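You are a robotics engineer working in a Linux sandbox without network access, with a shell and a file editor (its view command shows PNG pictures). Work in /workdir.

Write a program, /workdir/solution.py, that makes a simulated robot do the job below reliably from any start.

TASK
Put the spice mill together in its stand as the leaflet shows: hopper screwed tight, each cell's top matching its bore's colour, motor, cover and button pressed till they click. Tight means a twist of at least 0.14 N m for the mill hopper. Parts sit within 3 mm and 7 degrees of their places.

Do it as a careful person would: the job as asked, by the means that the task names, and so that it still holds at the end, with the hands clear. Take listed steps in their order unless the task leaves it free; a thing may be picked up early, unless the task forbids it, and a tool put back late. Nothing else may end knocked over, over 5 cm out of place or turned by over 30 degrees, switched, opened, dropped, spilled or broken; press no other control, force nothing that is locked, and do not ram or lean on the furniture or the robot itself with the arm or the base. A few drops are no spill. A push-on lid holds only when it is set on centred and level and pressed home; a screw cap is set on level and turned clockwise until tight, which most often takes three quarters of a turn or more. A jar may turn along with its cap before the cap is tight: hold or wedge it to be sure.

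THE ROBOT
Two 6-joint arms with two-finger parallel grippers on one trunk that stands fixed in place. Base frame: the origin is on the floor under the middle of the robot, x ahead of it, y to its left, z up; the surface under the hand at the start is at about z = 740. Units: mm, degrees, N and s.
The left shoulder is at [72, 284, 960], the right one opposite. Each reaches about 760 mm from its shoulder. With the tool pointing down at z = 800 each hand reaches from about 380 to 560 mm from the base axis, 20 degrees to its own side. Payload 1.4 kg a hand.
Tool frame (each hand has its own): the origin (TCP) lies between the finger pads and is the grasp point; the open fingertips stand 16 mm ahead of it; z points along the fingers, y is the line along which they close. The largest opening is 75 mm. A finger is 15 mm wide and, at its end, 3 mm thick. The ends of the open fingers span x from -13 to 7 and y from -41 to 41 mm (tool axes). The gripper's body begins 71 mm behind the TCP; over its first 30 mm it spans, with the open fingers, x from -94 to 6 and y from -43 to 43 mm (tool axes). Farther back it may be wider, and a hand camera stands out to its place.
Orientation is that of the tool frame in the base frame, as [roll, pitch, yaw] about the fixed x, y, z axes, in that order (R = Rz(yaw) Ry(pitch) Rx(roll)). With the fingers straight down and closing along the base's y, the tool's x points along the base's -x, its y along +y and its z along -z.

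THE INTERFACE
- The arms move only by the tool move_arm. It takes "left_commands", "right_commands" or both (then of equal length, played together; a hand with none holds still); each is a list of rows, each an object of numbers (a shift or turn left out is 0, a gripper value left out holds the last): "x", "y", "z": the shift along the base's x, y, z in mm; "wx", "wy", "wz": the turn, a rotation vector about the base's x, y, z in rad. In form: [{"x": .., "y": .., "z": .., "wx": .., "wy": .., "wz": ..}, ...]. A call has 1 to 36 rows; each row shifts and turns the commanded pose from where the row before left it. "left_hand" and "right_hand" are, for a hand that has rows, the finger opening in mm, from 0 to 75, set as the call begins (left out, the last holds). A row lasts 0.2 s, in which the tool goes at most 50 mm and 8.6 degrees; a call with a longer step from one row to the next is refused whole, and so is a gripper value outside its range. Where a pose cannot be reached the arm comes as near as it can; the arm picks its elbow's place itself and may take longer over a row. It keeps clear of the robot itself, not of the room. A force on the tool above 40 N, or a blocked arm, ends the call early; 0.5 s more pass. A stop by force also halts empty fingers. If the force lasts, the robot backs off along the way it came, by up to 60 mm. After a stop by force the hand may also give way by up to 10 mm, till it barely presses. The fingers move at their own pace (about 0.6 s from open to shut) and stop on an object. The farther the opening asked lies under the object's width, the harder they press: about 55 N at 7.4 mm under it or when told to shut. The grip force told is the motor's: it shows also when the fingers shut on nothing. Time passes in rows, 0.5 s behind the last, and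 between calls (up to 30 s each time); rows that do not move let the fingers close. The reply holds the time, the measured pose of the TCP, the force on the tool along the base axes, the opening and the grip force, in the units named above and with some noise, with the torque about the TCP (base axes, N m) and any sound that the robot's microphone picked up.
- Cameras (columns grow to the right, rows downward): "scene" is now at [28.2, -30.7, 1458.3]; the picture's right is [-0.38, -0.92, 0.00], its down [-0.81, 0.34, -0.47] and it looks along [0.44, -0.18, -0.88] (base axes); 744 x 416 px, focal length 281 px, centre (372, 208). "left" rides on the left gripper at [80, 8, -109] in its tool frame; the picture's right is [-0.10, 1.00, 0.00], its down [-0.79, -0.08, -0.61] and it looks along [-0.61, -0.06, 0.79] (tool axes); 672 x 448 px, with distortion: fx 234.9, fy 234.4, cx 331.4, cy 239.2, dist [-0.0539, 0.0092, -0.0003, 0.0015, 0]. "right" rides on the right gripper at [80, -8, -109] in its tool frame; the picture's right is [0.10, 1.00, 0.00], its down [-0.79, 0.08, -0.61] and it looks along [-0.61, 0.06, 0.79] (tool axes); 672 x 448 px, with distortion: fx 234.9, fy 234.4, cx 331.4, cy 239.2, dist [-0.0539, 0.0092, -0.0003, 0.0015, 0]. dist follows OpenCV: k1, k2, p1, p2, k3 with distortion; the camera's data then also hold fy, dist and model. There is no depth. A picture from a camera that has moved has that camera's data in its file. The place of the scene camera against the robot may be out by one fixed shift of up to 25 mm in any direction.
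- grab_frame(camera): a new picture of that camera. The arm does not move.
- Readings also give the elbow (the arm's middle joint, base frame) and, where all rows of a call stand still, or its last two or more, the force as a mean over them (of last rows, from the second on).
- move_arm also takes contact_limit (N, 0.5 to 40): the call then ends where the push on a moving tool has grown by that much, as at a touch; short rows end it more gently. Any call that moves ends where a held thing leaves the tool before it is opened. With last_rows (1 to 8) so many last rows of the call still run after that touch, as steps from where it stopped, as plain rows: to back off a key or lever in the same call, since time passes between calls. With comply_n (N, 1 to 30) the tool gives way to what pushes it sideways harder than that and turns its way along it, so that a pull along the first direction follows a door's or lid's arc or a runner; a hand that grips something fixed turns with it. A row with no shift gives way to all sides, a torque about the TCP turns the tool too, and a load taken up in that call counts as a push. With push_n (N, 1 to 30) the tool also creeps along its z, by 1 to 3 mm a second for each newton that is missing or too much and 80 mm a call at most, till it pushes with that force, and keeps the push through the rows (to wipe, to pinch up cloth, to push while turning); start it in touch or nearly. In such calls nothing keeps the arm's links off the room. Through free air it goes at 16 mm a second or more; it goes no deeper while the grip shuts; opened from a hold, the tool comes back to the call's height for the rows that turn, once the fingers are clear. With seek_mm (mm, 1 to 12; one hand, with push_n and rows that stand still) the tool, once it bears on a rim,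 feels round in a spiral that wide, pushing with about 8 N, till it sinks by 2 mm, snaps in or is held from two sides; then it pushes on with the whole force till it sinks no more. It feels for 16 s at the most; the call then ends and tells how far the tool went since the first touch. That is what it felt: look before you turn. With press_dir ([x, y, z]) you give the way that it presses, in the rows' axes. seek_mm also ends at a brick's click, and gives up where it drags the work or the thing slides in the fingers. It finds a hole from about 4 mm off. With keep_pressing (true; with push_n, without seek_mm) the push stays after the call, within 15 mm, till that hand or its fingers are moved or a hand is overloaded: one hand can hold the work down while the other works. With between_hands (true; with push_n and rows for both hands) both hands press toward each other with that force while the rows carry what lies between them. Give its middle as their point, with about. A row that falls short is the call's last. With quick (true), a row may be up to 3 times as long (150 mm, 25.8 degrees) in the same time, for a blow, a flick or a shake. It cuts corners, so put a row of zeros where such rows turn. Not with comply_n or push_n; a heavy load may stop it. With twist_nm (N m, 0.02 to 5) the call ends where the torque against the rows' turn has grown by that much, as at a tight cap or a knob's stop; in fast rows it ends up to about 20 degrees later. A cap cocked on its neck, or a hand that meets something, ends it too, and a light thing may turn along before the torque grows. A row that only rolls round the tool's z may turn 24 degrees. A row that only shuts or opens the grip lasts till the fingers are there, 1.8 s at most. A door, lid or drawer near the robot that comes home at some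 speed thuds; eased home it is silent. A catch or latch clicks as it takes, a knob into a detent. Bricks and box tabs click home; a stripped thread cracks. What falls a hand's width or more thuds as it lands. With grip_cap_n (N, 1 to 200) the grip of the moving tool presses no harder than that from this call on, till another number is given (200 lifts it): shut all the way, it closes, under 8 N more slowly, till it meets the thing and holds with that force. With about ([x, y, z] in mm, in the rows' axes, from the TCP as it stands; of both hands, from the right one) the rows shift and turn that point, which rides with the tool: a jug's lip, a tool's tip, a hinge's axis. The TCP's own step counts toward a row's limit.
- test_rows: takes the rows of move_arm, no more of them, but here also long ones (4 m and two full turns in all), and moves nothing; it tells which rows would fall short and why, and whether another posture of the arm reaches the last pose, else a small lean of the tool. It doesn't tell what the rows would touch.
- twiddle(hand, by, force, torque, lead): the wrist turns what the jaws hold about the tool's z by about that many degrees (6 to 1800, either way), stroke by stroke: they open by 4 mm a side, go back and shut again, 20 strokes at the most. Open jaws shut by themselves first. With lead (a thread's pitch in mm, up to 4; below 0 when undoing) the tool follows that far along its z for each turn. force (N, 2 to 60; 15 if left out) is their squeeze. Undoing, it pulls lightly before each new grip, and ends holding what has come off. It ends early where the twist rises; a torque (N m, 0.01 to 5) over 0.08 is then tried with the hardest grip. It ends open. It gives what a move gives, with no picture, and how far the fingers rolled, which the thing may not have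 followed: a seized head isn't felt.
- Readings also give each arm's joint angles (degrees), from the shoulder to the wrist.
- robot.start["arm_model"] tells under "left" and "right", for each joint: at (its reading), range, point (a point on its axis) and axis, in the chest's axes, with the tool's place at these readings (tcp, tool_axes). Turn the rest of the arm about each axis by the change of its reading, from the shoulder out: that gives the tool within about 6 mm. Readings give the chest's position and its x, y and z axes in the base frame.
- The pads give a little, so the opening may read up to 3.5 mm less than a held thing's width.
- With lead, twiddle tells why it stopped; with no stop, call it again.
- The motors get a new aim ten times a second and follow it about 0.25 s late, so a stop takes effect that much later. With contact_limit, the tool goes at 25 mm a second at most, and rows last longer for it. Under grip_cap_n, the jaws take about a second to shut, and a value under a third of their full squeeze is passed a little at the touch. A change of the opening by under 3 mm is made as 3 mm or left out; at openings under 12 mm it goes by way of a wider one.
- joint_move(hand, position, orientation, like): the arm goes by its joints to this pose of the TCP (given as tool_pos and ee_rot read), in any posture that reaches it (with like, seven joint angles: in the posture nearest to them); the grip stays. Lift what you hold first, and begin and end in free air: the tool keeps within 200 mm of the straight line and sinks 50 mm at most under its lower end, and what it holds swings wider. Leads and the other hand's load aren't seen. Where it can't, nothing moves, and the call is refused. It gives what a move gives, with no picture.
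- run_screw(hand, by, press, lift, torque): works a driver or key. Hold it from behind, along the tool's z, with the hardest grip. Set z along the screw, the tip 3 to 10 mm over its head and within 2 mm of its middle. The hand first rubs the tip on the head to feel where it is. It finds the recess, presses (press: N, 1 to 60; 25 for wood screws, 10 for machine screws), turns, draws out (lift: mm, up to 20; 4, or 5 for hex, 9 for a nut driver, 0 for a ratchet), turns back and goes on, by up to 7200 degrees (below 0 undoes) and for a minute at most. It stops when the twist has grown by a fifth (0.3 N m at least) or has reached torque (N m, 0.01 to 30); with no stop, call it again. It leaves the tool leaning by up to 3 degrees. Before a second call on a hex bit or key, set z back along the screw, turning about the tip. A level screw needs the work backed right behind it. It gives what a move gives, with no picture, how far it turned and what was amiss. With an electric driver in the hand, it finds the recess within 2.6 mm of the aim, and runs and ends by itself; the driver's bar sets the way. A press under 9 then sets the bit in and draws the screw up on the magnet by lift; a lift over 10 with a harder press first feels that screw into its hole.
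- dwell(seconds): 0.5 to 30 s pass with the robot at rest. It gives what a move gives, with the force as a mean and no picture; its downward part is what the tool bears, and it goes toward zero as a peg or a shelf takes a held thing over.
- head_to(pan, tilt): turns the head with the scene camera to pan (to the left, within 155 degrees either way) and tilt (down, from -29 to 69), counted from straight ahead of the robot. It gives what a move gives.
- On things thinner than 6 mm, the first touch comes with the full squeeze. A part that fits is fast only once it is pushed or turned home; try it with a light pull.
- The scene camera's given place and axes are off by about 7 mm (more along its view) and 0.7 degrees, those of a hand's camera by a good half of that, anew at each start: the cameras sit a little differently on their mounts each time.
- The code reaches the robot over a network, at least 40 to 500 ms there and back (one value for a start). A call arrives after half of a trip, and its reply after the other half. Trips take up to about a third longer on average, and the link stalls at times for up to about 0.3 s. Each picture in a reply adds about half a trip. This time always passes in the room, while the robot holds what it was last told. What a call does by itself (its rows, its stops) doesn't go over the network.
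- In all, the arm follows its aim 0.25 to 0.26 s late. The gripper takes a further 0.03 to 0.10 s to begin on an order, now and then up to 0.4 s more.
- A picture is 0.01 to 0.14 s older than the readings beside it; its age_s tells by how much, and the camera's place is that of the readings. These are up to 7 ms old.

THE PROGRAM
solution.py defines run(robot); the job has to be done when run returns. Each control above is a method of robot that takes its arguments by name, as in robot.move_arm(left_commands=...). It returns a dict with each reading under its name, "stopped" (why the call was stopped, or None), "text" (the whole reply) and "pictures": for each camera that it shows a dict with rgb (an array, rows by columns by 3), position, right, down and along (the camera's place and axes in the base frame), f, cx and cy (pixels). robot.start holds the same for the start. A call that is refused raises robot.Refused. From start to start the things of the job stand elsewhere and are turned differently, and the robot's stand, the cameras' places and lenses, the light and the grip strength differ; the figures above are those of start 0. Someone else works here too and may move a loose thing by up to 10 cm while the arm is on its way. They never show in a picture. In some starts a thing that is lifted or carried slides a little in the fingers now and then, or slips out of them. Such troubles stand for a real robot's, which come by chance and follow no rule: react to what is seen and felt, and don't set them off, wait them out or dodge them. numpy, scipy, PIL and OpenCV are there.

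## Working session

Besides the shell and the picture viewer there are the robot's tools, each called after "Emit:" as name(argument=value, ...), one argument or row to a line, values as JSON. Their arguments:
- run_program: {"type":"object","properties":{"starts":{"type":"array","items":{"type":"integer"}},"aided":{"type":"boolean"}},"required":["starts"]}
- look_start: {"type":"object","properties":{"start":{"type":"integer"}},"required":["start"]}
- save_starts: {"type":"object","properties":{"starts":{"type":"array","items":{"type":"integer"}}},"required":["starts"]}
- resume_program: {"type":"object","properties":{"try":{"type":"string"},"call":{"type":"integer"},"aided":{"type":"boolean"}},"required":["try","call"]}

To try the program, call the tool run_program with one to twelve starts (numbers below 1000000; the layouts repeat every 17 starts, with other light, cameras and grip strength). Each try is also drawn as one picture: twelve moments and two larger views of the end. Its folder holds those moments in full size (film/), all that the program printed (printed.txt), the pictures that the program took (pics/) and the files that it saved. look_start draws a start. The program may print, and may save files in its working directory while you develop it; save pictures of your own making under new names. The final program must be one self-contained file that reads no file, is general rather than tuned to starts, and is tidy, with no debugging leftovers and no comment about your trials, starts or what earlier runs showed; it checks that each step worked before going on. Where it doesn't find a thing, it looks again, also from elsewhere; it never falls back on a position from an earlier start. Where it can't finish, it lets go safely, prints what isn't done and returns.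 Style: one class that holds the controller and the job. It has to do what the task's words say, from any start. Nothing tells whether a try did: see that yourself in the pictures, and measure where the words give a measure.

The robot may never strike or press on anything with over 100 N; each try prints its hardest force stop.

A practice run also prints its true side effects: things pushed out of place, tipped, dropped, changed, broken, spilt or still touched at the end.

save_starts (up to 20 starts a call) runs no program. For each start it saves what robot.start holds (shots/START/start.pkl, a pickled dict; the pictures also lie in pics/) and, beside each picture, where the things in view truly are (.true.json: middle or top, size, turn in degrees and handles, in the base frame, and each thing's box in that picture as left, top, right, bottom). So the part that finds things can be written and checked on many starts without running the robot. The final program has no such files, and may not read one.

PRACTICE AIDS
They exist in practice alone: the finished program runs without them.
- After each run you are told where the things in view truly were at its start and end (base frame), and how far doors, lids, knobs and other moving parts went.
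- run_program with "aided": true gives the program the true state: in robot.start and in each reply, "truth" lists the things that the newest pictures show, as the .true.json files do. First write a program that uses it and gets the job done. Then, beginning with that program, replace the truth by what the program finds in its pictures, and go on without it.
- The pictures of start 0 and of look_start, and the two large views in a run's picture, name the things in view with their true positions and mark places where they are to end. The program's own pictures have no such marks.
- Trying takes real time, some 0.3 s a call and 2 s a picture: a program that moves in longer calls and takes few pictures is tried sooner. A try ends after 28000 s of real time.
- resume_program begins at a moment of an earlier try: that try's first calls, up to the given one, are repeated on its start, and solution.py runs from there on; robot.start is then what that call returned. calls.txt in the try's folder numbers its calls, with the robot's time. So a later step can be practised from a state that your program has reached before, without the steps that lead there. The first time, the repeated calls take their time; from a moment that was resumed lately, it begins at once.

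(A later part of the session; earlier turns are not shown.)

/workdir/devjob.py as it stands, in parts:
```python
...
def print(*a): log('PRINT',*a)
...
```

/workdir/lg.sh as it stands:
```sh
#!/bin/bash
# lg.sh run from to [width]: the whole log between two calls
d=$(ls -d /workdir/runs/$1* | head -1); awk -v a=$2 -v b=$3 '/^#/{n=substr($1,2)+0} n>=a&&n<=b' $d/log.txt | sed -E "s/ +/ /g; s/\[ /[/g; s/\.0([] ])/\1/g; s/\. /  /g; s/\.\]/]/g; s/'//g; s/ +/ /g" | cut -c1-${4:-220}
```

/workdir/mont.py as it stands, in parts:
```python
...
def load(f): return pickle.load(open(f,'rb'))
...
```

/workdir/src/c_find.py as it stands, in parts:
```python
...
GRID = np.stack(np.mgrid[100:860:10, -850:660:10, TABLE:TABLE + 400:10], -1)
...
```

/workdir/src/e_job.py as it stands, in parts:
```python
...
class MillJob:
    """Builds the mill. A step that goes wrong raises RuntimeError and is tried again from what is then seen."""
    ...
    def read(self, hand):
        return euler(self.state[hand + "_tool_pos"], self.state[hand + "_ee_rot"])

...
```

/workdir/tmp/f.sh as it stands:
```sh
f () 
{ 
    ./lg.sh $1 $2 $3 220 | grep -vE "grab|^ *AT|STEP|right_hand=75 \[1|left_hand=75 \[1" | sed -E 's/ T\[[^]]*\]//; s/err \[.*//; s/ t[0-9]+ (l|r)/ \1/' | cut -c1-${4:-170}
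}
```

```bash
cd /workdir; cat src/d_plan.py; ls runs/051_start68/state*
```

```text
# ---------------------------------------------------------------- bulk and grasps

# Balls (x, y, z, radius) that cover the links, each in the frame of its joint, and the gripper in the tool frame.
ARM = {1: np.array([[0, 0, 190, 50], [0, 0, 264, 50]]),
       2: np.array([[-15 * step, 0, 61 * step, 50] for step in (1, 2, 3, 4)]),
       3: np.array([[0, 0, 74, 45], [-45, 0, 74, 34], [-75, 0, 74, 34]]),
       4: np.array([[0, 35, 0, 45]])}
GRIPPER = np.array(
    [[x, y, -85, 21] for x in (-78, -44, -10) for y in (-28, 0, 28)]
    + [[-44, 0, z, 38] for z in (-120, -150)] + [[10, 0, -115, 15], [45, 0, -115, 15], [84, 0, -115, 21]], float)
SPUR = np.array([-92.0, 0, -48])                # the rear corner of a finger
ANCHOR = np.array([0.0, 0, 8])                  # the point between the pads that is put on a part's axis
WALL = 37                                       # radius of the middle of the stand's wall
GRIP_HEIGHT = {"stand": 18, "foot": 29, "cone": 51, "hopper": 23, "motor": 38, "cell": 43, "cover": 48, "button": 0}
WIDTH = {"stand": 22, "foot": 51, "cone": 12, "hopper": 50, "motor": 44.4, "cell": 14, "cover": 51, "button": 24}
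THIN = ("cell", "cone")
OPENING = {"stand": 38, "foot": 75, "cone": 40, "hopper": 75, "motor": 72, "cell": 30, "cover": 75, "button": 50}


def by_ends(place):
    """Whether a part with this pose in the tool frame has its ends to the pads."""
    return abs(place[1, 2]) > 0.7


def width(name, place):
    return (HEIGHT if by_ends(place) else WIDTH)[kind(name)]


def opening(name, place):
    return min(HEIGHT[kind(name)] + 22.0, 75.0) if by_ends(place) else float(OPENING[kind(name)])


def hand_balls(gap, load=None):
    """Balls (x, y, z, radius) in the tool frame that cover the hand and its load, a (name, pose) pair."""
    balls = [GRIPPER]
    for side in (-1, 1):
        back, heel, tip, edge, waist, knuckle, root, far = finger(gap, side)
        inner, outer = (SPUR + [0, side * (gap / 2 + thickness), 0] for thickness in (0, 22))
        for ends in ((heel, back), (tip, edge), (edge, waist), (waist, knuckle), (back, inner), (inner, outer),
                     (heel + [0, 3 * side, 0], (root + far) / 2)):
            balls.append(np.c_[np.linspace(*ends, 5), np.zeros(5)])
    if load:
        balls.append(np.pad(apply(load[1], rims(load[0])), ((0, 0), (0, 1))))
    return np.vstack(balls)


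def arm_balls(hand, joints, carried):
    """Centres and radii of balls that cover an arm and the balls it carries, for a stack of joint angles."""
    frames = chain(hand, joints)
    sets = [*ARM.items(), (6, carried)]
    return (np.concatenate([apply(frames[:, link], balls[:, :3]) for link, balls in sets], 1),
            np.concatenate([balls[:, 3] for _, balls in sets]))


def distance_to_body(points):
    """Signed distance of points from the table and the robot's base plate, shoulders and neck."""
    x, y, z = np.moveaxis(points, -1, 0)
    return np.minimum.reduce([z - TABLE + 2, np.maximum(z - 858, x - 168), np.hypot(x, y) - 45,
                              np.maximum(np.hypot(x - SHOULDER[0], abs(y) + SHOULDER[1]) - 75, z - 1000)])


def distance_to(name, pose, points):
    """Signed distance of points from the cylinder round a part."""
    local = apply(inv(pose), points)
    out = np.hypot(local[..., 0], local[..., 1]) - RADIUS[kind(name)]
    over = np.maximum(-local[..., 2], local[..., 2] - BULK[kind(name)])
    return np.hypot(np.maximum(out, 0), np.maximum(over, 0)) + np.minimum(np.maximum(out, over), 0)


def backed(tool, distance):
    """The tool drawn back and up from a grasp, within the plane of its pads."""
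    across, along = tool[..., :3, 1], tool[..., :3, 2]
    result = np.array(tool)
    result[..., :3, 3] += distance * unit(unit(UP - across * across[..., 2:]) - along)
    return result


def grasp(name, pose, height, yaw, pitch, lean=0, side=0):
    """The tool pose that holds a part at a height on its axis, raised till the tips clear what it rests on."""
    part = kind(name)
    floor = TABLE + (12 if part == "stand" else REST + 1 if on_rest(name, pose) else 1)
    plane = frame(apply(pose, [0, 0, height])) @ turn(z=yaw) @ shift(y=side) @ turn(x=lean)
    tool = plane @ turn(y=180 - pitch) @ frame(-ANCHOR)
    tips = apply(tool, np.vstack([SPUR, *(finger(OPENING[part], way)[:4] for way in (-1, 1))]))
    return frame(plane[:3, 2] * max(floor - tips[:, 2].min(), 0) / plane[2, 2]) @ tool


def grip_height(name, pose, end_up):
    """Where on its axis a part in a pose is held, if its top (end_up 1) or its bottom (-1) is to point up."""
    part = kind(name)
    height = GRIP_HEIGHT[part] if end_up > 0 else HEIGHT[part] - GRIP_HEIGHT[part]
    if lying(pose):
        return HEIGHT[part] / 2 if part == "button" or on_rest(name, pose) else height
    return height if pose[2, 2] * end_up > 0 else HEIGHT[part] - height


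def attitude(pose, end_up):
    """0 if a part stands as it has to in the end, 1 if it lies, 2 if it stands on its head."""
    return 1 if lying(pose) else 0 if pose[2, 2] * end_up > 0 else 2


def grasps(name, pose, end_up, slide):
    """Tool poses that would hold a part, slide mm off the usual spot on its axis, and what speaks against each."""
    part, yaw = kind(name), heading(pose[:3, 2])
    if on_rest(name, pose):
        ways = [(yaw + flip, pitch, 0, 0) for flip in (0, 180) for pitch in (0, 10, 20, 30)]
    elif lying(pose):
        ways = [(yaw + flip, pitch, lean, 0) for flip in (0, 180)
                for pitch in (*range(-30 if part in THIN else -40, 41, 10), 45, 50)
                for lean in ((0,) if part in THIN else range(-32, 33, 8))]
    else:
        ways = [(yaw, pitch, 0, side) for yaw in range(0, 360, 10)
                for pitch in (-40, -20, 0, 10, 20, 30, 38, 45, 50, 55, 60)
                for side in ((-WALL, WALL) if part == "stand" else (0,))]
    return (np.array([grasp(name, pose, grip_height(name, pose, end_up) + slide, *way) for way in ways]),
            np.array([(pitch / 40) ** 2 + (lean / 20) ** 2 for _, pitch, lean, _ in ways]))


def end_grasps(name, pose):
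    """Like grasps, with the pads on the ends of a lying part, by which it can only be moved to a better spot."""
    ways = [(heading(pose[:3, 2]) + side, pitch) for side in (-90, 90) for pitch in (-30, -15, 0, 15, 30, 38, 45, 50)]
    return (np.array([grasp(name, pose, HEIGHT[kind(name)] / 2, *way) for way in ways]),
            np.array([(pitch / 40) ** 2 for _, pitch in ways]))


def landings(name, place):
    """Tool poses that set a part, held as place, down at the origin: one for each attitude it can be given."""
    upright = 10 if by_ends(place) else np.degrees(np.arctan2(-place[0, 2], -place[2, 2]))
    balls, tools = hand_balls(opening(name, place)), []
    for exact in (upright + np.arange(4) * 90 + 180) % 360 - 180:
        if -56 < exact < 60:
            tool = pointing((0, 0, 0), 0, np.clip(exact, -42, 50))
            rise = -lowest(name, tool @ place)
            drop = max(1 - rise - (apply(tool, balls[:, :3])[:, 2] - balls[:, 3]).min(), 0)
            tools += [shift(*-middle(name, tool @ place)[:2], rise + drop) @ tool] * int(drop < 8)
    return tools


def squeezed(name, place):
    """A part's pose in the tool frame once the pads have centred it."""
    if kind(name) == "stand":
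        return place
    centre, axis = middle(name, place), place[:3, 2]
    flat = unit(axis * ([0, 1, 0] if by_ends(place) else [1, 0, 1]))
    return moved(place, np.r_[0, -centre[1], 0, swing(axis, flat)], centre)
runs/051_start68/state_foot_101.pkl
runs/051_start68/state_foot_174.pkl
runs/051_start68/state_foot_247.pkl
runs/051_start68/state_foot_31.pkl
runs/051_start68/state_foot_319.pkl
runs/051_start68/state_foot_392.pkl
runs/051_start68/state_foot_399.pkl
runs/051_start68/state_foot_447.pkl
runs/051_start68/state_foot_522.pkl
runs/051_start68/state_foot_594.pkl
runs/051_start68/state_foot_663.pkl
runs/051_start68/state_foot_738.pkl
runs/051_start68/state_foot_811.pkl
runs/051_start68/state_foot_883.pkl
runs/051_start68/state_stand_0.pkl
runs/051_start68/state_stand_20.pkl
```

```bash
cd /workdir; cat > tmp/t68.py <<'E'
import pickle
exec(open('/workdir/dev.py').read())
for n in ('stand_0','stand_20','foot_31','foot_101'):
    s=MillJob.__new__(MillJob); s.__dict__.update(pickle.load(open(f'runs/051_start68/state_{n}.pkl','rb'))); s.failures=0
    print(n, 'shift',s.scene_shift.round(1),'built',s.built,'fallen',s.fallen,'lost',list(s.lost))
    for k,p in s.things.items(): print('  ',k,p[:3,3].round(0),p[:3,2].round(2))
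    if 'stand' in s.things and s.scene is not None:
        c=s.things['stand'][:3,3]
        import numpy as np
        for z in (750,770,800,830,860):
            print(z,[[int(ndimage.map_coordinates(s.space,((np.array([c[0]+dx,c[1]+dy,z])-GRID[0,0,0])/10)[:,None],order=1)[0]) for dx in (-60,-30,0,30,60)] for dy in (-60,0,60)])
E
python tmp/t68.py; source tmp/f.sh; f 051_start68 0 60
```

```text
stand_0 shift [0. 0. 0.] built [] fallen set() lost ['stand', 'foot', 'cone', 'hopper', 'motor', 'cell0', 'cell1', 'cell2', 'cell3', 'cover', 'button']
stand_20 shift [-2.9  7.9 -2.6] built [] fallen {'stand'} lost ['stand']
   button [ 408. -584.  740.] [-0.  0.  1.]
   cell0 [ 235. -284.  755.] [ 0.98 -0.22 -0.  ]
   motor [ 540. -231.  740.] [ 0. -0.  1.]
   foot [ 671. -265.  740.] [ 0. -0.  1.]
   cone [ 421. -451.  740.] [-0.  0.  1.]
   cell1 [ 219. -351.  755.] [ 0.98 -0.21 -0.  ]
   cell2 [ 227. -317.  755.] [ 0.97 -0.24 -0.  ]
   cell3 [ 212. -384.  755.] [ 0.98 -0.21  0.  ]
   cover [ 312. -569.  765.] [ 0.33  0.94 -0.  ]
   hopper [ 400. -378.  740.] [0. 0. 1.]
foot_31 shift [-18.5  17.4  29. ] built ['stand'] fallen set() lost []
   button [ 408. -599.  740.] [-0.  0.  1.]
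   cell0 [ 229. -286.  755.] [ 0.98 -0.22 -0.  ]
   motor [ 546. -231.  740.] [ 0. -0.  1.]
   foot [ 684. -267.  740.] [ 0. -0.  1.]
   cone [ 423. -461.  740.] [-0.  0.  1.]
   cell1 [ 212. -356.  755.] [ 0.98 -0.21 -0.  ]
   cell2 [ 221. -321.  755.] [ 0.97 -0.24 -0.  ]
   cell3 [ 204. -391.  755.] [ 0.98 -0.21  0.  ]
   cover [ 309. -583.  765.] [ 0.33  0.94 -0.  ]
   hopper [ 400. -385.  740.] [0. 0. 1.]
   stand [337. -77. 760.] [ 0.01 -0.06 -1.  ]
750 [[181, 200, 221, 244, 268], [233, 248, 265, 285, 306], [288, 300, 315, 331, 350]]
770 [[182, 200, 221, 244, 269], [233, 248, 266, 285, 306], [288, 300, 315, 332, 350]]
800 [[186, 204, 225, 247, 271], [236, 251, 268, 288, 309], [291, 303, 317, 334, 352]]
830 [[194, 212, 232, 254, 277], [243, 258, 274, 293, 314], [296, 308, 322, 339, 357]]
860 [[207, 223, 242, 263, 286], [253, 267, 283, 302, 322], [305, 316, 330, 346, 364]]
foot_101 shift [-15.9  14.4  20.7] built ['stand'] fallen set() lost []
   button [ 407. -595.  740.] [-0.  0.  1.]
   cell0 [ 229. -286.  755.] [ 0.98 -0.22 -0.  ]
   motor [ 543. -231.  740.] [ 0. -0.  1.]
   cone [ 421. -459.  740.] [-0.  0.  1.]
   cell1 [ 212. -355.  755.] [ 0.98 -0.21 -0.  ]
   cell2 [ 221. -320.  755.] [ 0.97 -0.24 -0.  ]
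   cell3 [ 205. -390.  755.] [ 0.98 -0.21  0.  ]
   cover [ 308. -580.  765.] [ 0.33  0.94 -0.  ]
   hopper [ 398. -383.  740.] [0. 0. 1.]
   stand [337. -77. 760.] [ 0.01 -0.06 -1.  ]
   foot [ 520. -350.  740.] [ 0. -0.  1.]
750 [[119, 112, 112, 118, 130], [66, 53, 53, 63, 83], [38, 9, 9, 33, 63]]
770 [[121, 114, 114, 121, 133], [69, 56, 57, 69, 88], [42, 19, 22, 43, 68]]
800 [[129, 122, 123, 130, 142], [82, 71, 72, 84, 101], [61, 47, 48, 64, 85]]
830 [[143, 137, 137, 144, 156], [102, 94, 94, 103, 119], [86, 76, 77, 88, 106]]
860 [[161, 156, 156, 162, 173], [126, 119, 120, 127, 140], [113, 105, 106, 114, 129]]
 DETECT 133s scene lost [] stand [381 -147] [6.3 -5.3 0 ]; foot [677 -274] [8.6 -6.9 0 ]; cone [426 -461] [4.7 -8.8 -0 ]; hopper [404 -387] [7 -10.4 0 ]; motor [544 -239]
#4 right=21 right_hand=75 [317.7 -203.9 787.9] [179.5 29.5 -140.9] F[0.54 -0.11 0.16] g74.9/0.1
 locate right [stand] m 0.69 moved [-4.3 8.5 0.3] axis [-0 0.1 57.3] truth [375 -142 751] t0 y112 est-truth [2 3.2 0.3] 
 plan stand right pitch 30 yaw 20 3.4s
#8 right=22 right_hand=75 [341.5 -112.7 836] [-177.4 29.1 -158] F[0.1 -0.17 0.35] g74.9/0.0
 locate right [stand] m 0.52 moved [0.6 -1 -0 ] axis [-0 0.1 57.3] truth [375 -142 751] t0 y112 est-truth [2.6 2.2 0.3] 
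 plan stand right pitch 20 yaw 50 3.6s
#10 right=6 [344.8 -129.1 834] [-178.2 18.9 -128.2] F[-0.6 -0.8 0.9] g74.9/0.0
#11 right=5 right_hand=38 [343 -126.3 804.8] [-178.3 17.8 -127.6] F[-0.43 -0.3 0.22] g37.8/0.0
 locate right [stand] m 0.53 moved [-0.7 0.5 0 ] axis [0 0 57.3] truth [375 -142 751] t0 y112 est-truth [2 2.7 0.3] 
#13 right=3 [346 -121.8 787.4] [-178.7 18.4 -127.3] F[0.3 0 0.7] g37.8/0.0
#14 right=9 contact_limit=12 [347.2 -119.7 765.2] [-178.4 19.1 -127.1] F[0.2 1 0.4] g37.8/0.0
#15 right=1 right_hand=0 [347.2 -119.7 765.5] [-178.5 19.1 -127.1] F[-0.91 -1.17 6.53] g22.6/54.8
#16 right=3 [343.3 -121.3 777] [-179.1 18.1 -127.5] F[-0.2 -0.9 -4] g21.4/55.0
#17 right=6 [338.8 -125.7 820.3] [-179.1 18.1 -127.7] F[-0.04 0.28 -4.4] g21.4/55.4
 load stand m 0.55 (0.28 0.55) change [-3.6 0.5 -2.6 6.5 -0.2 -2.4] axis [-4.3 4.8 56.9] truth [365 -145 808] t7 y114 est-truth [4.4 1.5 1.4]
#19 right=3 [313.2 -56.6 805.9] [174.7 18.8 -130] F[-0.8 -0.3 -3.7] g21.4/54.3
#20 right=4 [316.2 -50.3 777.8] [174.9 20.8 -130.4] F[-1.3 0.1 0.2] g0.0/42.7 stopped in row 4 (right hand): the held thing left the tool
PRINT Trouble: the stand slipped out of the fingers.
 DETECT 1s scene lost [] stand [336 -69] [-3.1 4.2 0 ]
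#23 right=31 right_hand=75 [376.5 -171.2 792.8] [179.8 29.1 -68.3] F[-0.5 -0.16 0.23] g74.9/0.1
 locate right [stand] m 0.47 moved [-4.1 11.5 -0.2] axis [-0 0.1 -57.3] truth [339 -73 751] t0 y113 est-truth [-7.2 15.7 -0.2] 
#27 left=26 left_hand=75 [312.7 14.7 799.7] [179.9 19.6 110.3] F[-0.85 0.38 0.42] g74.9/0.1
 locate left [stand] m 0.40 NOMATCH moved [0 0 0] axis [-0 0.1 -57.3] truth [339 -73 751] t0 y113 est-truth [-7.2 15.7 -0.2] 
 locate left [stand] m 0.44 moved [6.6 -24.4 -1.6] axis [0.8 -3.5 -57.2] truth [339 -73 751] t0 y113 est-truth [-0.7 -8.7 -1.8] 
#30 right=25 right_hand=75 [313.1 -159.8 778.2] [-178.6 28.1 -108.1] F[-0.16 0.16 0.59] g74.9/0.1
 locate right [stand] m 0.46 moved [-1.1 4.3 -0.1] axis [0.8 -3.2 -57.2] truth [339 -73 751] t0 y113 est-truth [-1.8 -4.4 -1.9] 
 plan foot right pitch 38 yaw 10 0.1s
#34 right=24 right_hand=75 [652.2 -266.3 836.6] [-179.1 37.4 -169] F[-2.17 -0.11 -0.19] g74.9/0.0
 locate right [foot] m 0.49 moved [-7.1 -3.2 -0 ] axis [-0 0.2 57.3] truth [668 -267 762] t0 y116 est-truth [8.4 -2.8 -0 ] 
 plan foot right pitch 38 yaw 10 0.2s
#36 right=5 right_hand=75 [654.7 -268.4 808.4] [-177.7 36.9 -166.7] F[-0.49 -0.04 0.31] g74.9/0.1
 locate right [foot] m 0.52 moved [-0.3 -0 0.1] axis [0 0.3 57.3] truth [668 -267 762] t0 y116 est-truth [8.1 -2.8 0.1] 
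#38 right=3 [659.4 -268.4 791.6] [-177.7 36.7 -166.6] F[-2.5 0.8 0.4] g74.9/0.0
#39 right=9 contact_limit=12 [667.4 -267.7 773] [-177.2 36.8 -166.4] F[-2.1 0.3 0.1] g74.9/0.0
#40 right=1 right_hand=0 [669.2 -267.5 773.7] [-176.9 37.4 -166.3] F[-0.48 0.01 1.87] g49.9/54.5
#41 right=3 [665.7 -267.7 781.8] [-177.1 36.5 -166.4] F[0.1 -0.2 -1.6] g49.9/55.3
#42 right=6 [652.7 -268.7 826.5] [-177.1 36.8 -166.5] F[2.07 0.16 -1.14] g49.9/54.7
 load foot m 0.57 (0.56 0.57) change [-2.2 -0.1 1.9 0.1 -0.3 -0.1] axis [0.3 0.5 57.3] truth [652 -270 814] t0 y116 est-truth [10.3 -1.4 0.7]
#44 right=8 [526.9 -348.9 813.9] [-177.2 36.3 178.8] F[1.4 -0.1 -1.4] g49.9/54.7
#45 right=4 [529.6 -342.3 785.6] [-176.8 37.4 178] F[-0.5 -0.1 0.9] g49.9/54.9
#46 right=14 contact_limit=4 [529.7 -342.2 773] [-176.8 37.7 178] F[-0.1 0.4 1.2] g49.9/54.9 stopped in row 12 (right hand): CONTACT
#47 right=1 right_hand=69 [530 -342.4 772.7] [-176.7 38 178] F[0.31 0.14 0.15] g68.6/0.1
#48 right=4 [526.4 -341.3 790.5] [-176.7 38.4 178.1] F[1.6 -0.3 -1] g68.6/0.1
#49 right=7 right_hand=75 [509.8 -340.2 836.2] [-176.7 38.4 178.1] F[1.12 -0.25 -0.6] g74.9/0.1
 plan foot right pitch 10 yaw 10 0.2s
#50 right=13 right_hand=75 [526.1 -344.5 845.9] [-178.9 8.6 -167.3] F[-1.88 -0.24 -0.07] g74.9/0.1
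 locate right [foot] m 0.49 moved [-2.2 0.4 -0 ] axis [0 0.1 57.3] truth [531 -344 762] t0 y100 est-truth [8 -2.2 -0 ] 
 plan foot right pitch 10 yaw 20 0.4s
#52 right=6 right_hand=75 [527.7 -343.6 815.6] [-179.4 8.5 -157.3] F[0.46 0.31 0.34] g74.9/0.1
 locate right [foot] m 0.47 moved [0 0.1 -0 ] axis [-0 0.1 57.3] truth [531 -344 762] t0 y100 est-truth [8 -2.1 -0 ] 
#54 right=3 [530.5 -343.3 795.5] [-179.4 8.5 -157.2] F[-0.1 0.7 -0.2] g74.9/0.0
#55 right=9 contact_limit=12 [530.1 -341.5 772.3] [-179.2 8.2 -156.9] F[-1.2 0.4 0.6] g74.9/0.1
#56 right=1 [532.2 -342.1 772.1] [-179 8.6 -156.9] F[-0.9 0 0.7] g74.9/0.1
#57 right=1 right_hand=0 [533.6 -343.2 773.4] [-178.8 9.1 -157] F[0.77 -0.05 2.24] g49.9/55.4
#58 right=3 [531.8 -342.5 784.5] [-179 8.7 -157] F[0 0.4 -0.8] g49.9/54.6
#59 right=6 [529.5 -343.7 829.9] [-179 8.7 -157.1] F[0.44 0.28 -1.14] g49.9/55.2
 load foot m 0.52 (0.52 0.52) change [-0.4 0.1 0.3 -0.1 -0.3 0 ] axis [0.1 0.1 57.3] truth [526 -344 818] t0 y100 est-truth [9.5 -3.9 0.3]
```

```bash
cd /workdir; cat src/c_find.py
```

```text
# ---------------------------------------------------------------- finding things anywhere on the table

TONES = np.array([[0.17, 0.17, 0.17], [-1.75, 3.5, -1.75], [0.75, 0, -0.75]], np.float32)  # light, green, warm
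MERIT = {"motor": 0.62, "stand": 0.58, "button": 0.7, "cell": 0.58, "cone": 0.55, "foot": 0.66, "hopper": 0.53,
         "cover": 0.62}                         # the least that counts as found
MATCH = 0.36                                    # the least share of a part's edges that has to be seen from close by
TILE = 150
GRID = np.stack(np.mgrid[100:860:10, -850:660:10, TABLE:TABLE + 400:10], -1)
REST = 8                                        # height of a cell's underside on its wooden rest


def tones(rgb):
    return np.log(np.asarray(rgb, np.float32) + 15) @ TONES.T


def tamed(difference):
    """A difference of tones as its direction and its size, neither of which grows past a bound."""
    size = (difference ** 2).sum(-1, keepdims=True)
    return np.dstack([difference / np.sqrt(size + 0.25), 1.3 * size / (size + 0.06)]).astype(np.float32)


def contrast(view):
    """How each pixel differs in tone from the bare table around it, and which pixels show bare table."""
    tone = tones(view.sharp)
    bare = (tone[..., 1] > 0.4) & (view.blind == 0)
    usual = np.median(tone[bare], 0) if bare.any() else tones(COLOURS["table"])
    possible = (abs(tone - usual) < [0.5, 0.28, 0.25]).all(2) & (view.blind == 0)
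    table, allowed = usual, np.array([0.35, 0.2, 0.15])
    for _ in range(3):
        weight = ndimage.binary_opening((abs(tone - table) < allowed).all(2) & possible, iterations=3)
        weight = weight.astype(np.float32)[..., None]
        blurred = cv2.GaussianBlur(np.dstack([tone * weight, weight]), (0, 0), 12)
        table, allowed = (blurred[..., :3] + 1e-4 * usual) / (blurred[..., 3:] + 1e-4), np.array([0.15, 0.16, 0.12])
    return tamed(tone - table), (abs(tone - table) < allowed).all(2) & possible


def changes(before, after):
    """Which pixels differ between two views from the same place."""
    one, other = (tones(cv2.GaussianBlur(view.rgb, (0, 0), 1.2)) for view in (before, after))
    difference = other - one
    return norm(difference - np.median(difference, (0, 1)), axis=2) > 0.11


def standing(part):
    return [shift(z=TABLE) @ turn(z=yaw) for yaw in range(0, 180, 20 if part == "motor" else 180)]


def toppled(part):
    return [settled(part, turn(z=yaw) @ turn(y=90) @ shift(z=-HEIGHT[part] / 2)) for yaw in range(0, 360, 15)]


def attitudes(part):
    """The ways a part may rest at the table's origin as it is laid out."""
    if part == "cell":
        return [shift(z=REST) @ pose for pose in toppled(part)]
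    return toppled(part) if part == "cover" else standing(part)


def upset(part):
    """The other ways it may rest there."""
    inverted = [shift(z=TABLE + HEIGHT[part]) @ turn(x=180)]
    return inverted + standing(part) * (part in ("cell", "cover")) + toppled(part) * (part not in ("stand", "cover"))


def leaning(part):
    """Ways it may rest there against something else."""
    poses = [turn(z=yaw) @ turn(y=tilt) @ shift(z=-HEIGHT[part] / 2) for yaw in range(0, 360, 30)
             for tilt in ((70, 110) if HEIGHT[part] > 3 * RADIUS[part] else (25, 65, 115, 155))]
    return [shift(z=TABLE - lowest(part, pose)) @ pose for pose in poses]


def variants(name, pose):
    """The poses that are easily mistaken for this one: the motor in another spin, a lying part in another heading."""
    if name == "motor":
        return [pose @ turn(z=spin) for spin in range(0, 180, 20)]
    yaws = (0, -9, 9, -18, 18) if lying(pose) else (0,)
    return [moved(pose, np.r_[0, 0, 0, 0, 0, yaw], middle(name, pose)) for yaw in yaws]


def end_for_end(name, pose):
    return pose @ shift(z=BULK[kind(name)]) @ turn(x=180)


def on_rest(name, pose):
    return kind(name) == "cell" and lying(pose) and 4 < middle(name, pose)[2] - TABLE - RADIUS["cell"] < 25


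def render(view, bodies, margin):
    """The top left pixel of a patch round bodies, and the material seen at each half pixel of it."""
    corners = project(view, np.vstack([apply(pose, rims(name)) for name, pose in bodies]))
    low, high = np.floor(corners.min(0)) - margin, np.ceil(corners.max(0)) + margin
    pixels = np.stack(np.meshgrid(*(np.arange(a - 0.25, b + 0.5, 0.5) for a, b in zip(low, high))), -1)
    return low.astype(int), cast(bodies, view.eye, rays_through(view, pixels))[1].reshape(pixels.shape[:2])


def similarity(window, usable, pattern, mask):
    """How alike a masked pattern and the usable pixels at each place of a window are (1 at best)."""
    def correlate(image, kernel):
        return cv2.matchTemplate(image, kernel, cv2.TM_CCORR)

    window, pattern = window * usable[..., None], pattern * mask[..., None]
    area = correlate(usable, mask) + 1
    seen = np.dstack([correlate(layer, mask) / area for layer in cv2.split(window)])
    drawn = np.dstack([correlate(usable, layer) / area for layer in cv2.split(pattern)])
    power = (correlate((window ** 2).sum(2), mask) + correlate(usable, (pattern ** 2).sum(2))) / area
    common = correlate(window, pattern) / area - (seen * drawn).sum(2)
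    spread = power - (seen ** 2 + drawn ** 2).sum(2) + 2 * ((seen - drawn) ** 2).sum(2)
    return 2 * common / (spread + 0.01) * np.clip(1.25 * area / max(mask.sum(), 1), 0, 1)


def likeness(view, difference, bodies, reach):
    """How well bodies, shifted level by up to about reach, explain the tones: (0 to 1, shift) for the best few."""
    (name, pose), anchor = bodies[0], middle(*bodies[0])
    if (anchor - view.eye) @ view.pose[:3, 2] < 60 + HEIGHT[name] or angle(anchor - view.eye, view.pose[:3, 2]) > 65:
        return []
    pixel = project(view, anchor)
    span = int(abs(project(view, anchor + reach * np.eye(3)[:2]) - pixel).sum(0).max()) + 1
    corner, material = render(view, bodies, 4)
    colours, border, bonus = PALETTE[material].astype(np.float32), 7, 0
    if on_rest(name, pose):
        colours[material == 0], border, bonus = COLOURS["wood"], 5, 0.2
    pattern = tamed(tones(cv2.GaussianBlur(colours, (0, 0), 1.6)[::2, ::2]) - tones(COLOURS["table"]))
    mask = ndimage.binary_dilation(material > 0, iterations=border)[::2, ::2].astype(np.float32)
    left, top = corner - span
    cut = np.float32([[1, 0, -left], [0, 1, -top]]), np.add(mask.shape[::-1], 2 * span)
    usable = cv2.warpAffine(1 - view.blind, *cut).astype(np.float32)
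    score = similarity(cv2.warpAffine(difference, *cut), usable, pattern, mask)
    peaks = np.argwhere((score == cv2.dilate(score, np.ones((5, 5)))) & (score > 0.1))
    if not len(peaks):
        return []
    rays = rays_through(view, pixel + peaks[:, ::-1] - span)
    shifts = view.eye + rays * (anchor[2] - view.eye[2]) / rays[:, 2:] - anchor
    return sorted(zip(score[tuple(peaks.T)] + bonus, shifts), key=lambda peak: -peak[0])[:5]


def rated(view, group, score, pose):
    """A likeness joined with how well the edges fit there, and the pose at which they do."""
    pose, match, _ = fit(view, group, pose, np.diag([3, 3, 0.01, 0.01, 0.01, 5]) ** 2, tries=1)
    return 0.6 * score + 0.4 * match, pose


def search(view, difference, group, poses):
    """Where on the table a group of parts seems to be, in one of the given poses: (merit, pose) pairs."""
    name = group[0][0]

    def near(pose, reach):
        bodies = [(part, pose @ place) for part, place in group]
        return [(score, frame(way) @ pose) for score, way in likeness(view, difference, bodies, reach)]

    def distinct(hits, count):
        best = []
        for score, pose in sorted(hits, key=lambda hit: -hit[0]):
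            if len(best) < count and all(norm(middle(name, pose) - middle(name, other)) > 22 for _, other in best):
                best.append((score, pose))
        return best

    hits, best = [], []
    for spot in np.mgrid[240:700:TILE, -650:450:TILE, TABLE:TABLE + 1].reshape(3, -1).T:
        sight = spot - view.eye
        if 150 < norm(sight) < -3 * sight[2] and angle(sight, view.pose[:3, 2]) < 55:
            hits += [hit for pose in shift(*spot[:2]) @ np.array(poses) for hit in near(pose, TILE / 2)]
    for _, rough in distinct(hits, 10):
        best += [hit for pose in shift(*middle(name, rough)[:2]) @ np.array(poses) for hit in near(pose, 8)]
    return [rated(view, group, *hit) for hit in distinct(best, 7)]


def silhouette(view, name, pose, margin):
    """The pixels that a part covers, with a margin."""
    mask = np.zeros(view.blind.shape, np.uint8)
    hull = cv2.convexHull(np.rint(project(view, apply(pose, rims(name)))).astype(np.int32))
    cv2.fillConvexPoly(mask, hull, 1)
    return cv2.polylines(mask, [hull], True, 1, 2 * margin) > 0


def chart(view, difference, free):
    """From the pixels that show free table: the distance to foreign things in GRID, and the room on the table."""
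    wood = tamed(tones([[COLOURS["wood"]]]) - tones(COLOURS["table"]))
    flat = ndimage.binary_dilation(ndimage.binary_opening(norm(difference - wood, axis=2) < 0.3), iterations=5)
    taken = ndimage.binary_closing(ndimage.binary_opening(~free), iterations=2, border_value=1)
    at = indices(view, project(view, GRID))
    ground = ndimage.binary_opening(~taken[at][..., 0], iterations=3)
    table = np.zeros(ground.shape, np.uint8)
    cv2.fillConvexPoly(table, cv2.convexHull(np.argwhere(ground)[:, ::-1].astype(np.int32)), 1)
    raised = (taken & ~flat)[at] & ndimage.binary_erosion(table, iterations=2, border_value=0)[..., None]
    solid = np.logical_and.accumulate(raised & (GRID[..., 2] < TABLE + 200), 2)
    solid[-1] = True
    return ndimage.distance_transform_edt(~solid, 10) - 5, ndimage.distance_transform_edt(~taken[at][..., 0], 10) - 5


def socket_turned(view, pose):
    """Whether the button's socket, a dark spot on one of its faces, is seen to be where this pose does not have it."""
    sight = unit(apply(inv(pose), view.eye) - [0, 0, HEIGHT["button"] / 2])
    top, bearings = sight[2] > 0, np.arange(24) * np.pi / 12
    spots = [apply(pose, np.c_[radius * np.cos(bearings), radius * np.sin(bearings), np.full(24, top * 13.6)])
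             for radius in (2, 8.5)]
    if abs(sight[2]) < 0.42 or not sees(view, spots[0]).all():
        return False
    inner, outer = (np.median(view.sharp[indices(view, project(view, ring))].mean(1)) for ring in spots)
    return (inner < 0.82 * outer) == top


def other_attitude(view, part, guess, spread, others):
    """The pose of a fallen part if a close view shows that it rests otherwise than guessed, else None."""
    small = halved(view)
    difference = contrast(small)[0]

    def alike(pose, reach):
        return (likeness(small, difference, [(part, pose)], reach) or [(0.1, np.zeros(3))])[0]

    def trial(start, covariance):
        pose, match, _ = fit(view, [(part, np.eye(4))], start, covariance, others, 3)
        return match + alike(pose, 1)[0], pose

    def best_of(poses, doubt):
        hits = sorted(((*alike(pose, 20), pose) for pose in shift(*centre[:2]) @ np.array(poses)),
                      key=lambda hit: -hit[0])
        return max((trial(frame(way) @ pose, np.diag(doubt) ** 2) for rank, (_, way, pose) in enumerate(hits)
                    if rank < 7 or abs(pose[2, 2]) > 0.99), key=lambda result: result[0])

    merit, pose = trial(guess, spread)
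    centre = middle(part, pose if merit > 0.9 else guess)
    options = [(merit + 0.06, pose), trial(end_for_end(part, pose), spread),
               best_of(attitudes(part) + upset(part), [5, 5, 3, 2, 2, 8])]
    if max(merit for merit, _ in options) < 1.15:
        merit, pose = best_of(leaning(part), [5, 5, 3, 8, 8, 8])
        options.append((merit - 0.1, pose))
    pose = max(options, key=lambda option: option[0])[1]
    if part == "button":
        pose = end_for_end(part, pose) if pose[:3, 2] @ guess[:3, 2] < 0 else pose
        pose = end_for_end(part, pose) if socket_turned(view, pose) else pose
    return pose if angle(pose[:3, 2], guess[:3, 2]) > 12 else None


def fit_loose(view, part, guess, spread, others, rough, flips):
    """Like fit, for a part on the table, judged by its edges and its tones; also gives the guess that led there."""
    small = halved(view)
    difference = contrast(small)[0]

    def trial(start, origin, covariance):
        pose, match, left = fit(view, [(part, np.eye(4))], start, covariance, others)
        alike = likeness(small, difference, [(part, pose)], 1) if match > MATCH / 2 else []
        rating = (match + (alike[0][0] if alike else 0.1)) / 2
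        merit = rating - norm(middle(part, pose) - middle(part, guess)) ** 2 / 20000
        return merit, pose, max(match, rating), left, origin

    origins = [guess, end_for_end(part, guess)][:1 + flips]
    starts = [start for origin in origins for start in variants(part, origin)] if rough else [guess]
    best = max((trial(start, start, spread) for start in starts), key=lambda result: result[0])
    if rough and flips:
        flipped = trial(end_for_end(part, best[1]), end_for_end(part, best[4]), spread / 9)
        best = max(best, flipped, key=lambda result: result[0])
    return best[1:]


def fit_seated(view, part, seat, others):
    """The pose of a part that is seen on its seat or raised above it, else None."""
    if len(visible_edges(view, [(part, seat)], others)[0]) < 25:
        return None
    best, most = None, MATCH + 0.14 * (part == "cell")
    for rise, doubt in ((0, 1.2), (5, 3), (13, 3))[:3 if part == "cell" else 2]:
        spread = np.diag([0.7, 0.7, doubt, 1.5, 1.5, 7]) ** 2
        for guess in variants(part, shift(z=rise) @ seat):
            pose, match, _ = fit(view, [(part, np.eye(4))], guess, spread, others, 3)
            if match - 0.004 * rise > most and angle(pose[:3, 2], seat[:3, 2]) < 4 and pose[2, 3] > seat[2, 3] - 4:
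                best, most = pose, match - 0.004 * rise
    return best


def halved(view):
    """A view at half its resolution."""
    small = {key: cv2.resize(getattr(view, key), None, fx=0.5, fy=0.5, interpolation=cv2.INTER_AREA)
             for key in ("rgb", "sharp", "blind")}
    small.update(focal=view.focal / 2, centre=view.centre / 2 - 0.25, size=view.size // 2)
    return SimpleNamespace(**{**vars(view), **small})
```

```bash
cd /workdir; sed -n 1,130p src/b_vis.py
```

```text
# ---------------------------------------------------------------- the parts

COLOURS = {
    "table": (105, 130, 105), "black": (34, 37, 33), "grey": (74, 78, 77), "white": (195, 200, 182),
    "red": (148, 48, 38), "orange": (190, 108, 50), "teal": (42, 68, 60), "steel": (135, 133, 117),
    "clear": (118, 133, 118), "quarters": (0, 0, 0), "pale": (105, 106, 97), "maroon": (75, 26, 20),
    "wood": (112, 90, 59), "mirror": (0, 0, 0), "dull": (76, 89, 70), "shine": (180, 182, 165),
    "inside": (86, 78, 67),
}
MATERIAL = {name: index for index, name in enumerate(COLOURS)}
PALETTE = np.array(list(COLOURS.values()), float)
VAGUE = [MATERIAL[name] for name in ("table", "steel", "dull", "shine", "clear")]

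# Turned outlines: radius, height and the material from there to the next point.
PROFILES = {
    "stand": [(0, 0, "grey"), (49.6, 0, "grey"), (50.1, 1.5, "grey"), (46.3, 22, "grey"), (28.5, 22, "black"),
              (26, 8, "grey"), (0, 8, "grey")],
    "foot": [(0, 0, "steel"), (25.5, 0, "mirror"), (25.5, 36, "steel"), (21.7, 36, "black"), (21.6, 44, "black"),
             (19.5, 44, "black"), (19.4, 36.2, "inside"), (15.5, 6, "inside"), (0, 6, "inside")],
    "cone": [(0, 0, "white"), (15, 0, "white"), (15, 5, "white"), (5.7, 20.2, "white"), (3, 20.2, "steel"),
             (3, 44, "orange"), (6, 44, "orange"), (6, 63, "orange"), (4.7, 66, "orange"), (0, 66, "orange")],
    "hopper": [(21.9, 40, "clear"), (25, 40, "clear"), (25, 5.7, "teal"), (25, 0, "teal")],
    "motor": [(0, 0, "black"), (20, 0, "black"), (21, 6.8, "black"), (24.6, 6.8, "black"), (24.6, 10.8, "black"),
              (22, 10.8, "black"), (22, 23.9, "quarters"), (22, 58, "quarters"), (0, 58, "quarters")],
    "cell": [(0, 0, "steel"), (4.8, 0, "white"), (7, 0, "white"), (7, 34.5, "red"), (7, 49, "red"),
             (2.2, 49, "steel"), (2.2, 50, "steel"), (0, 50, "steel")],
    "cover": [(0, 72, "black"), (23.5, 72, "black"), (23.5, 0, "mirror"), (25.5, 0, "mirror"), (25.5, 73.7, "mirror"),
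              (3.9, 73.7, "black"), (3.9, 82, "black"), (0, 82, "black")],
    "button": [(0, 0, "black"), (12, 0, "black"), (12, 13.6, "black"), (0, 14, "black")],
}
OUTLINES = {name: np.array([point[:2] for point in points], float) for name, points in PROFILES.items()}
SKINS = {name: np.array([MATERIAL[point[2]] for point in points]) for name, points in PROFILES.items()}
RADIUS = {name: outline[:, 0].max() for name, outline in OUTLINES.items()}
HEIGHT = {name: outline[:, 1].max() for name, outline in OUTLINES.items()}
BULK = {**HEIGHT, "cover": 73.7}                # heights without the cover's thin stub
SLOPE = {"cone": 0.155, "motor": 0.055}         # of the axis, when the part lies on its side
BORE_RADIUS = 7.8
BORES = 11.9 * np.array([[1, 0], [-1, 0], [0, 1], [0, -1]])     # in the motor's frame: two red, two white


def kind(name):
    return name.rstrip("0123456789")


def middle(name, pose):
    return apply(pose, [0, 0, HEIGHT[kind(name)] / 2])


def lower_end(name, pose):
    return apply(pose, [0, 0, HEIGHT[kind(name)] * (pose[2, 2] < 0)])


def lying(pose):
    return abs(pose[2, 2]) < 0.7


def lowest(name, pose):
    """The height of a part's lowest point."""
    radii, heights = OUTLINES[kind(name)].T
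    return pose[2, 3] + (heights * pose[2, 2] - radii * norm(pose[:2, 2])).min()


def settled(name, pose):
    """How a part that is let go in about this pose comes to rest on the table."""
    axis = pose[:3, 2]
    rest = unit(axis * [1, 1, 0]) - SLOPE.get(name, 0) * UP if lying(pose) else np.sign(axis[2]) * UP
    pose = moved(pose, np.r_[0, 0, 0, swing(axis, rest)], middle(name, pose))
    return shift(z=TABLE - lowest(name, pose)) @ pose


def rims(name):
    """Points round the cylinder that holds a part, in its frame."""
    radius, height = RADIUS[kind(name)], HEIGHT[kind(name)]
    return np.array([(radius * np.cos(a), radius * np.sin(a), z) for a in np.arange(12) * np.pi / 6
                     for z in (0, height / 2, height)])


def cast(bodies, eye, rays):
    """Distance and material of the first surface on each ray; bodies are (name, pose) pairs."""
    nearest, material = np.full(len(rays), np.inf), np.zeros(len(rays), int)
    for name, pose in bodies:
        origin, along = apply(inv(pose), eye), rays @ pose[:3, :3]
        (r0, z0), (r1, z1) = OUTLINES[name][:-1].T, OUTLINES[name][1:].T
        z1 = z1 + 1e-3 * (z1 == z0)
        slope = (r1 - r0) / (z1 - z0)
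        radius, growth = r0 + slope * (origin[2] - z0), slope * along[:, 2:]
        a = (along[:, :2] ** 2).sum(1)[:, None] - growth ** 2
        b = (along[:, :2] @ origin[:2])[:, None] - radius * growth
        with np.errstate(all="ignore"):
            root = np.sqrt(b * b - a * (origin[:2] @ origin[:2] - radius ** 2))
            reach = np.stack([(-b - root) / a, (root - b) / a])
            share = (origin[2] + reach * along[:, 2:] - z0) / (z1 - z0)
            reach = np.where((share >= 0) & (share <= 1) & (reach > 0), reach, np.inf).min(0)
        first = np.flatnonzero(reach.min(1) < nearest)
        nearest[first], piece, along = reach[first].min(1), reach[first].argmin(1), along[first]
        skin, spot = SKINS[name][piece], origin[:2] + nearest[first, None] * along[:, :2]
        if name in ("foot", "cover"):
            normal = unit(np.c_[unit(spot), -slope[piece]])
            mirrored = (along - 2 * (along * normal).sum(1)[:, None] * normal) @ pose[2, :3]
            shades = np.array([MATERIAL[shade] for shade in ("dull", "steel", "shine")])
            skin = np.where(skin == MATERIAL["mirror"], shades[np.digitize(mirrored, [-0.2, 0.65])], skin)
        if name == "motor":
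            red = abs(spot[:, 0]) > abs(spot[:, 1])
            bore = norm(spot[:, None] - BORES, axis=2).min(1) < BORE_RADIUS
            shades = np.array([MATERIAL[shade] for shade in ("white", "red", "pale", "maroon")])
            skin = np.where(skin == MATERIAL["quarters"], shades[red + 2 * bore], skin)
        material[first] = skin
    return nearest, material


def wire(name, eye, pitch):
    """Points and tangents, about pitch apart, on a part's rims and on its silhouette as seen from eye."""
    points, tangents = [], []

    def ring(radius, height, centre=(0, 0)):
        angles = np.linspace(0, 2 * np.pi, int(np.clip(2 * np.pi * radius / pitch, 6, 90)), endpoint=False)
        points.append(np.c_[centre + radius * np.c_[np.cos(angles), np.sin(angles)], np.full(len(angles), height)])
        tangents.append(np.c_[-np.sin(angles), np.cos(angles), 0 * angles])

    def line(bearing, low, high):
        ends = np.array([[r * np.cos(bearing), r * np.sin(bearing), z] for r, z in (low, high)])
        count = int(min(norm(ends[1] - ends[0]) / pitch, 30))
        points.append(ends[0] + (np.arange(count)[:, None] + 0.5) / max(count, 1) * (ends[1] - ends[0]))
        tangents.append(np.tile(unit(ends[1] - ends[0]), (count, 1)))

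    outline, skin = OUTLINES[name], SKINS[name]
    for radius, height in outline[outline[:, 0] > 0]:
        ring(radius, height)
    for low, high in zip(outline, outline[1:]):
```

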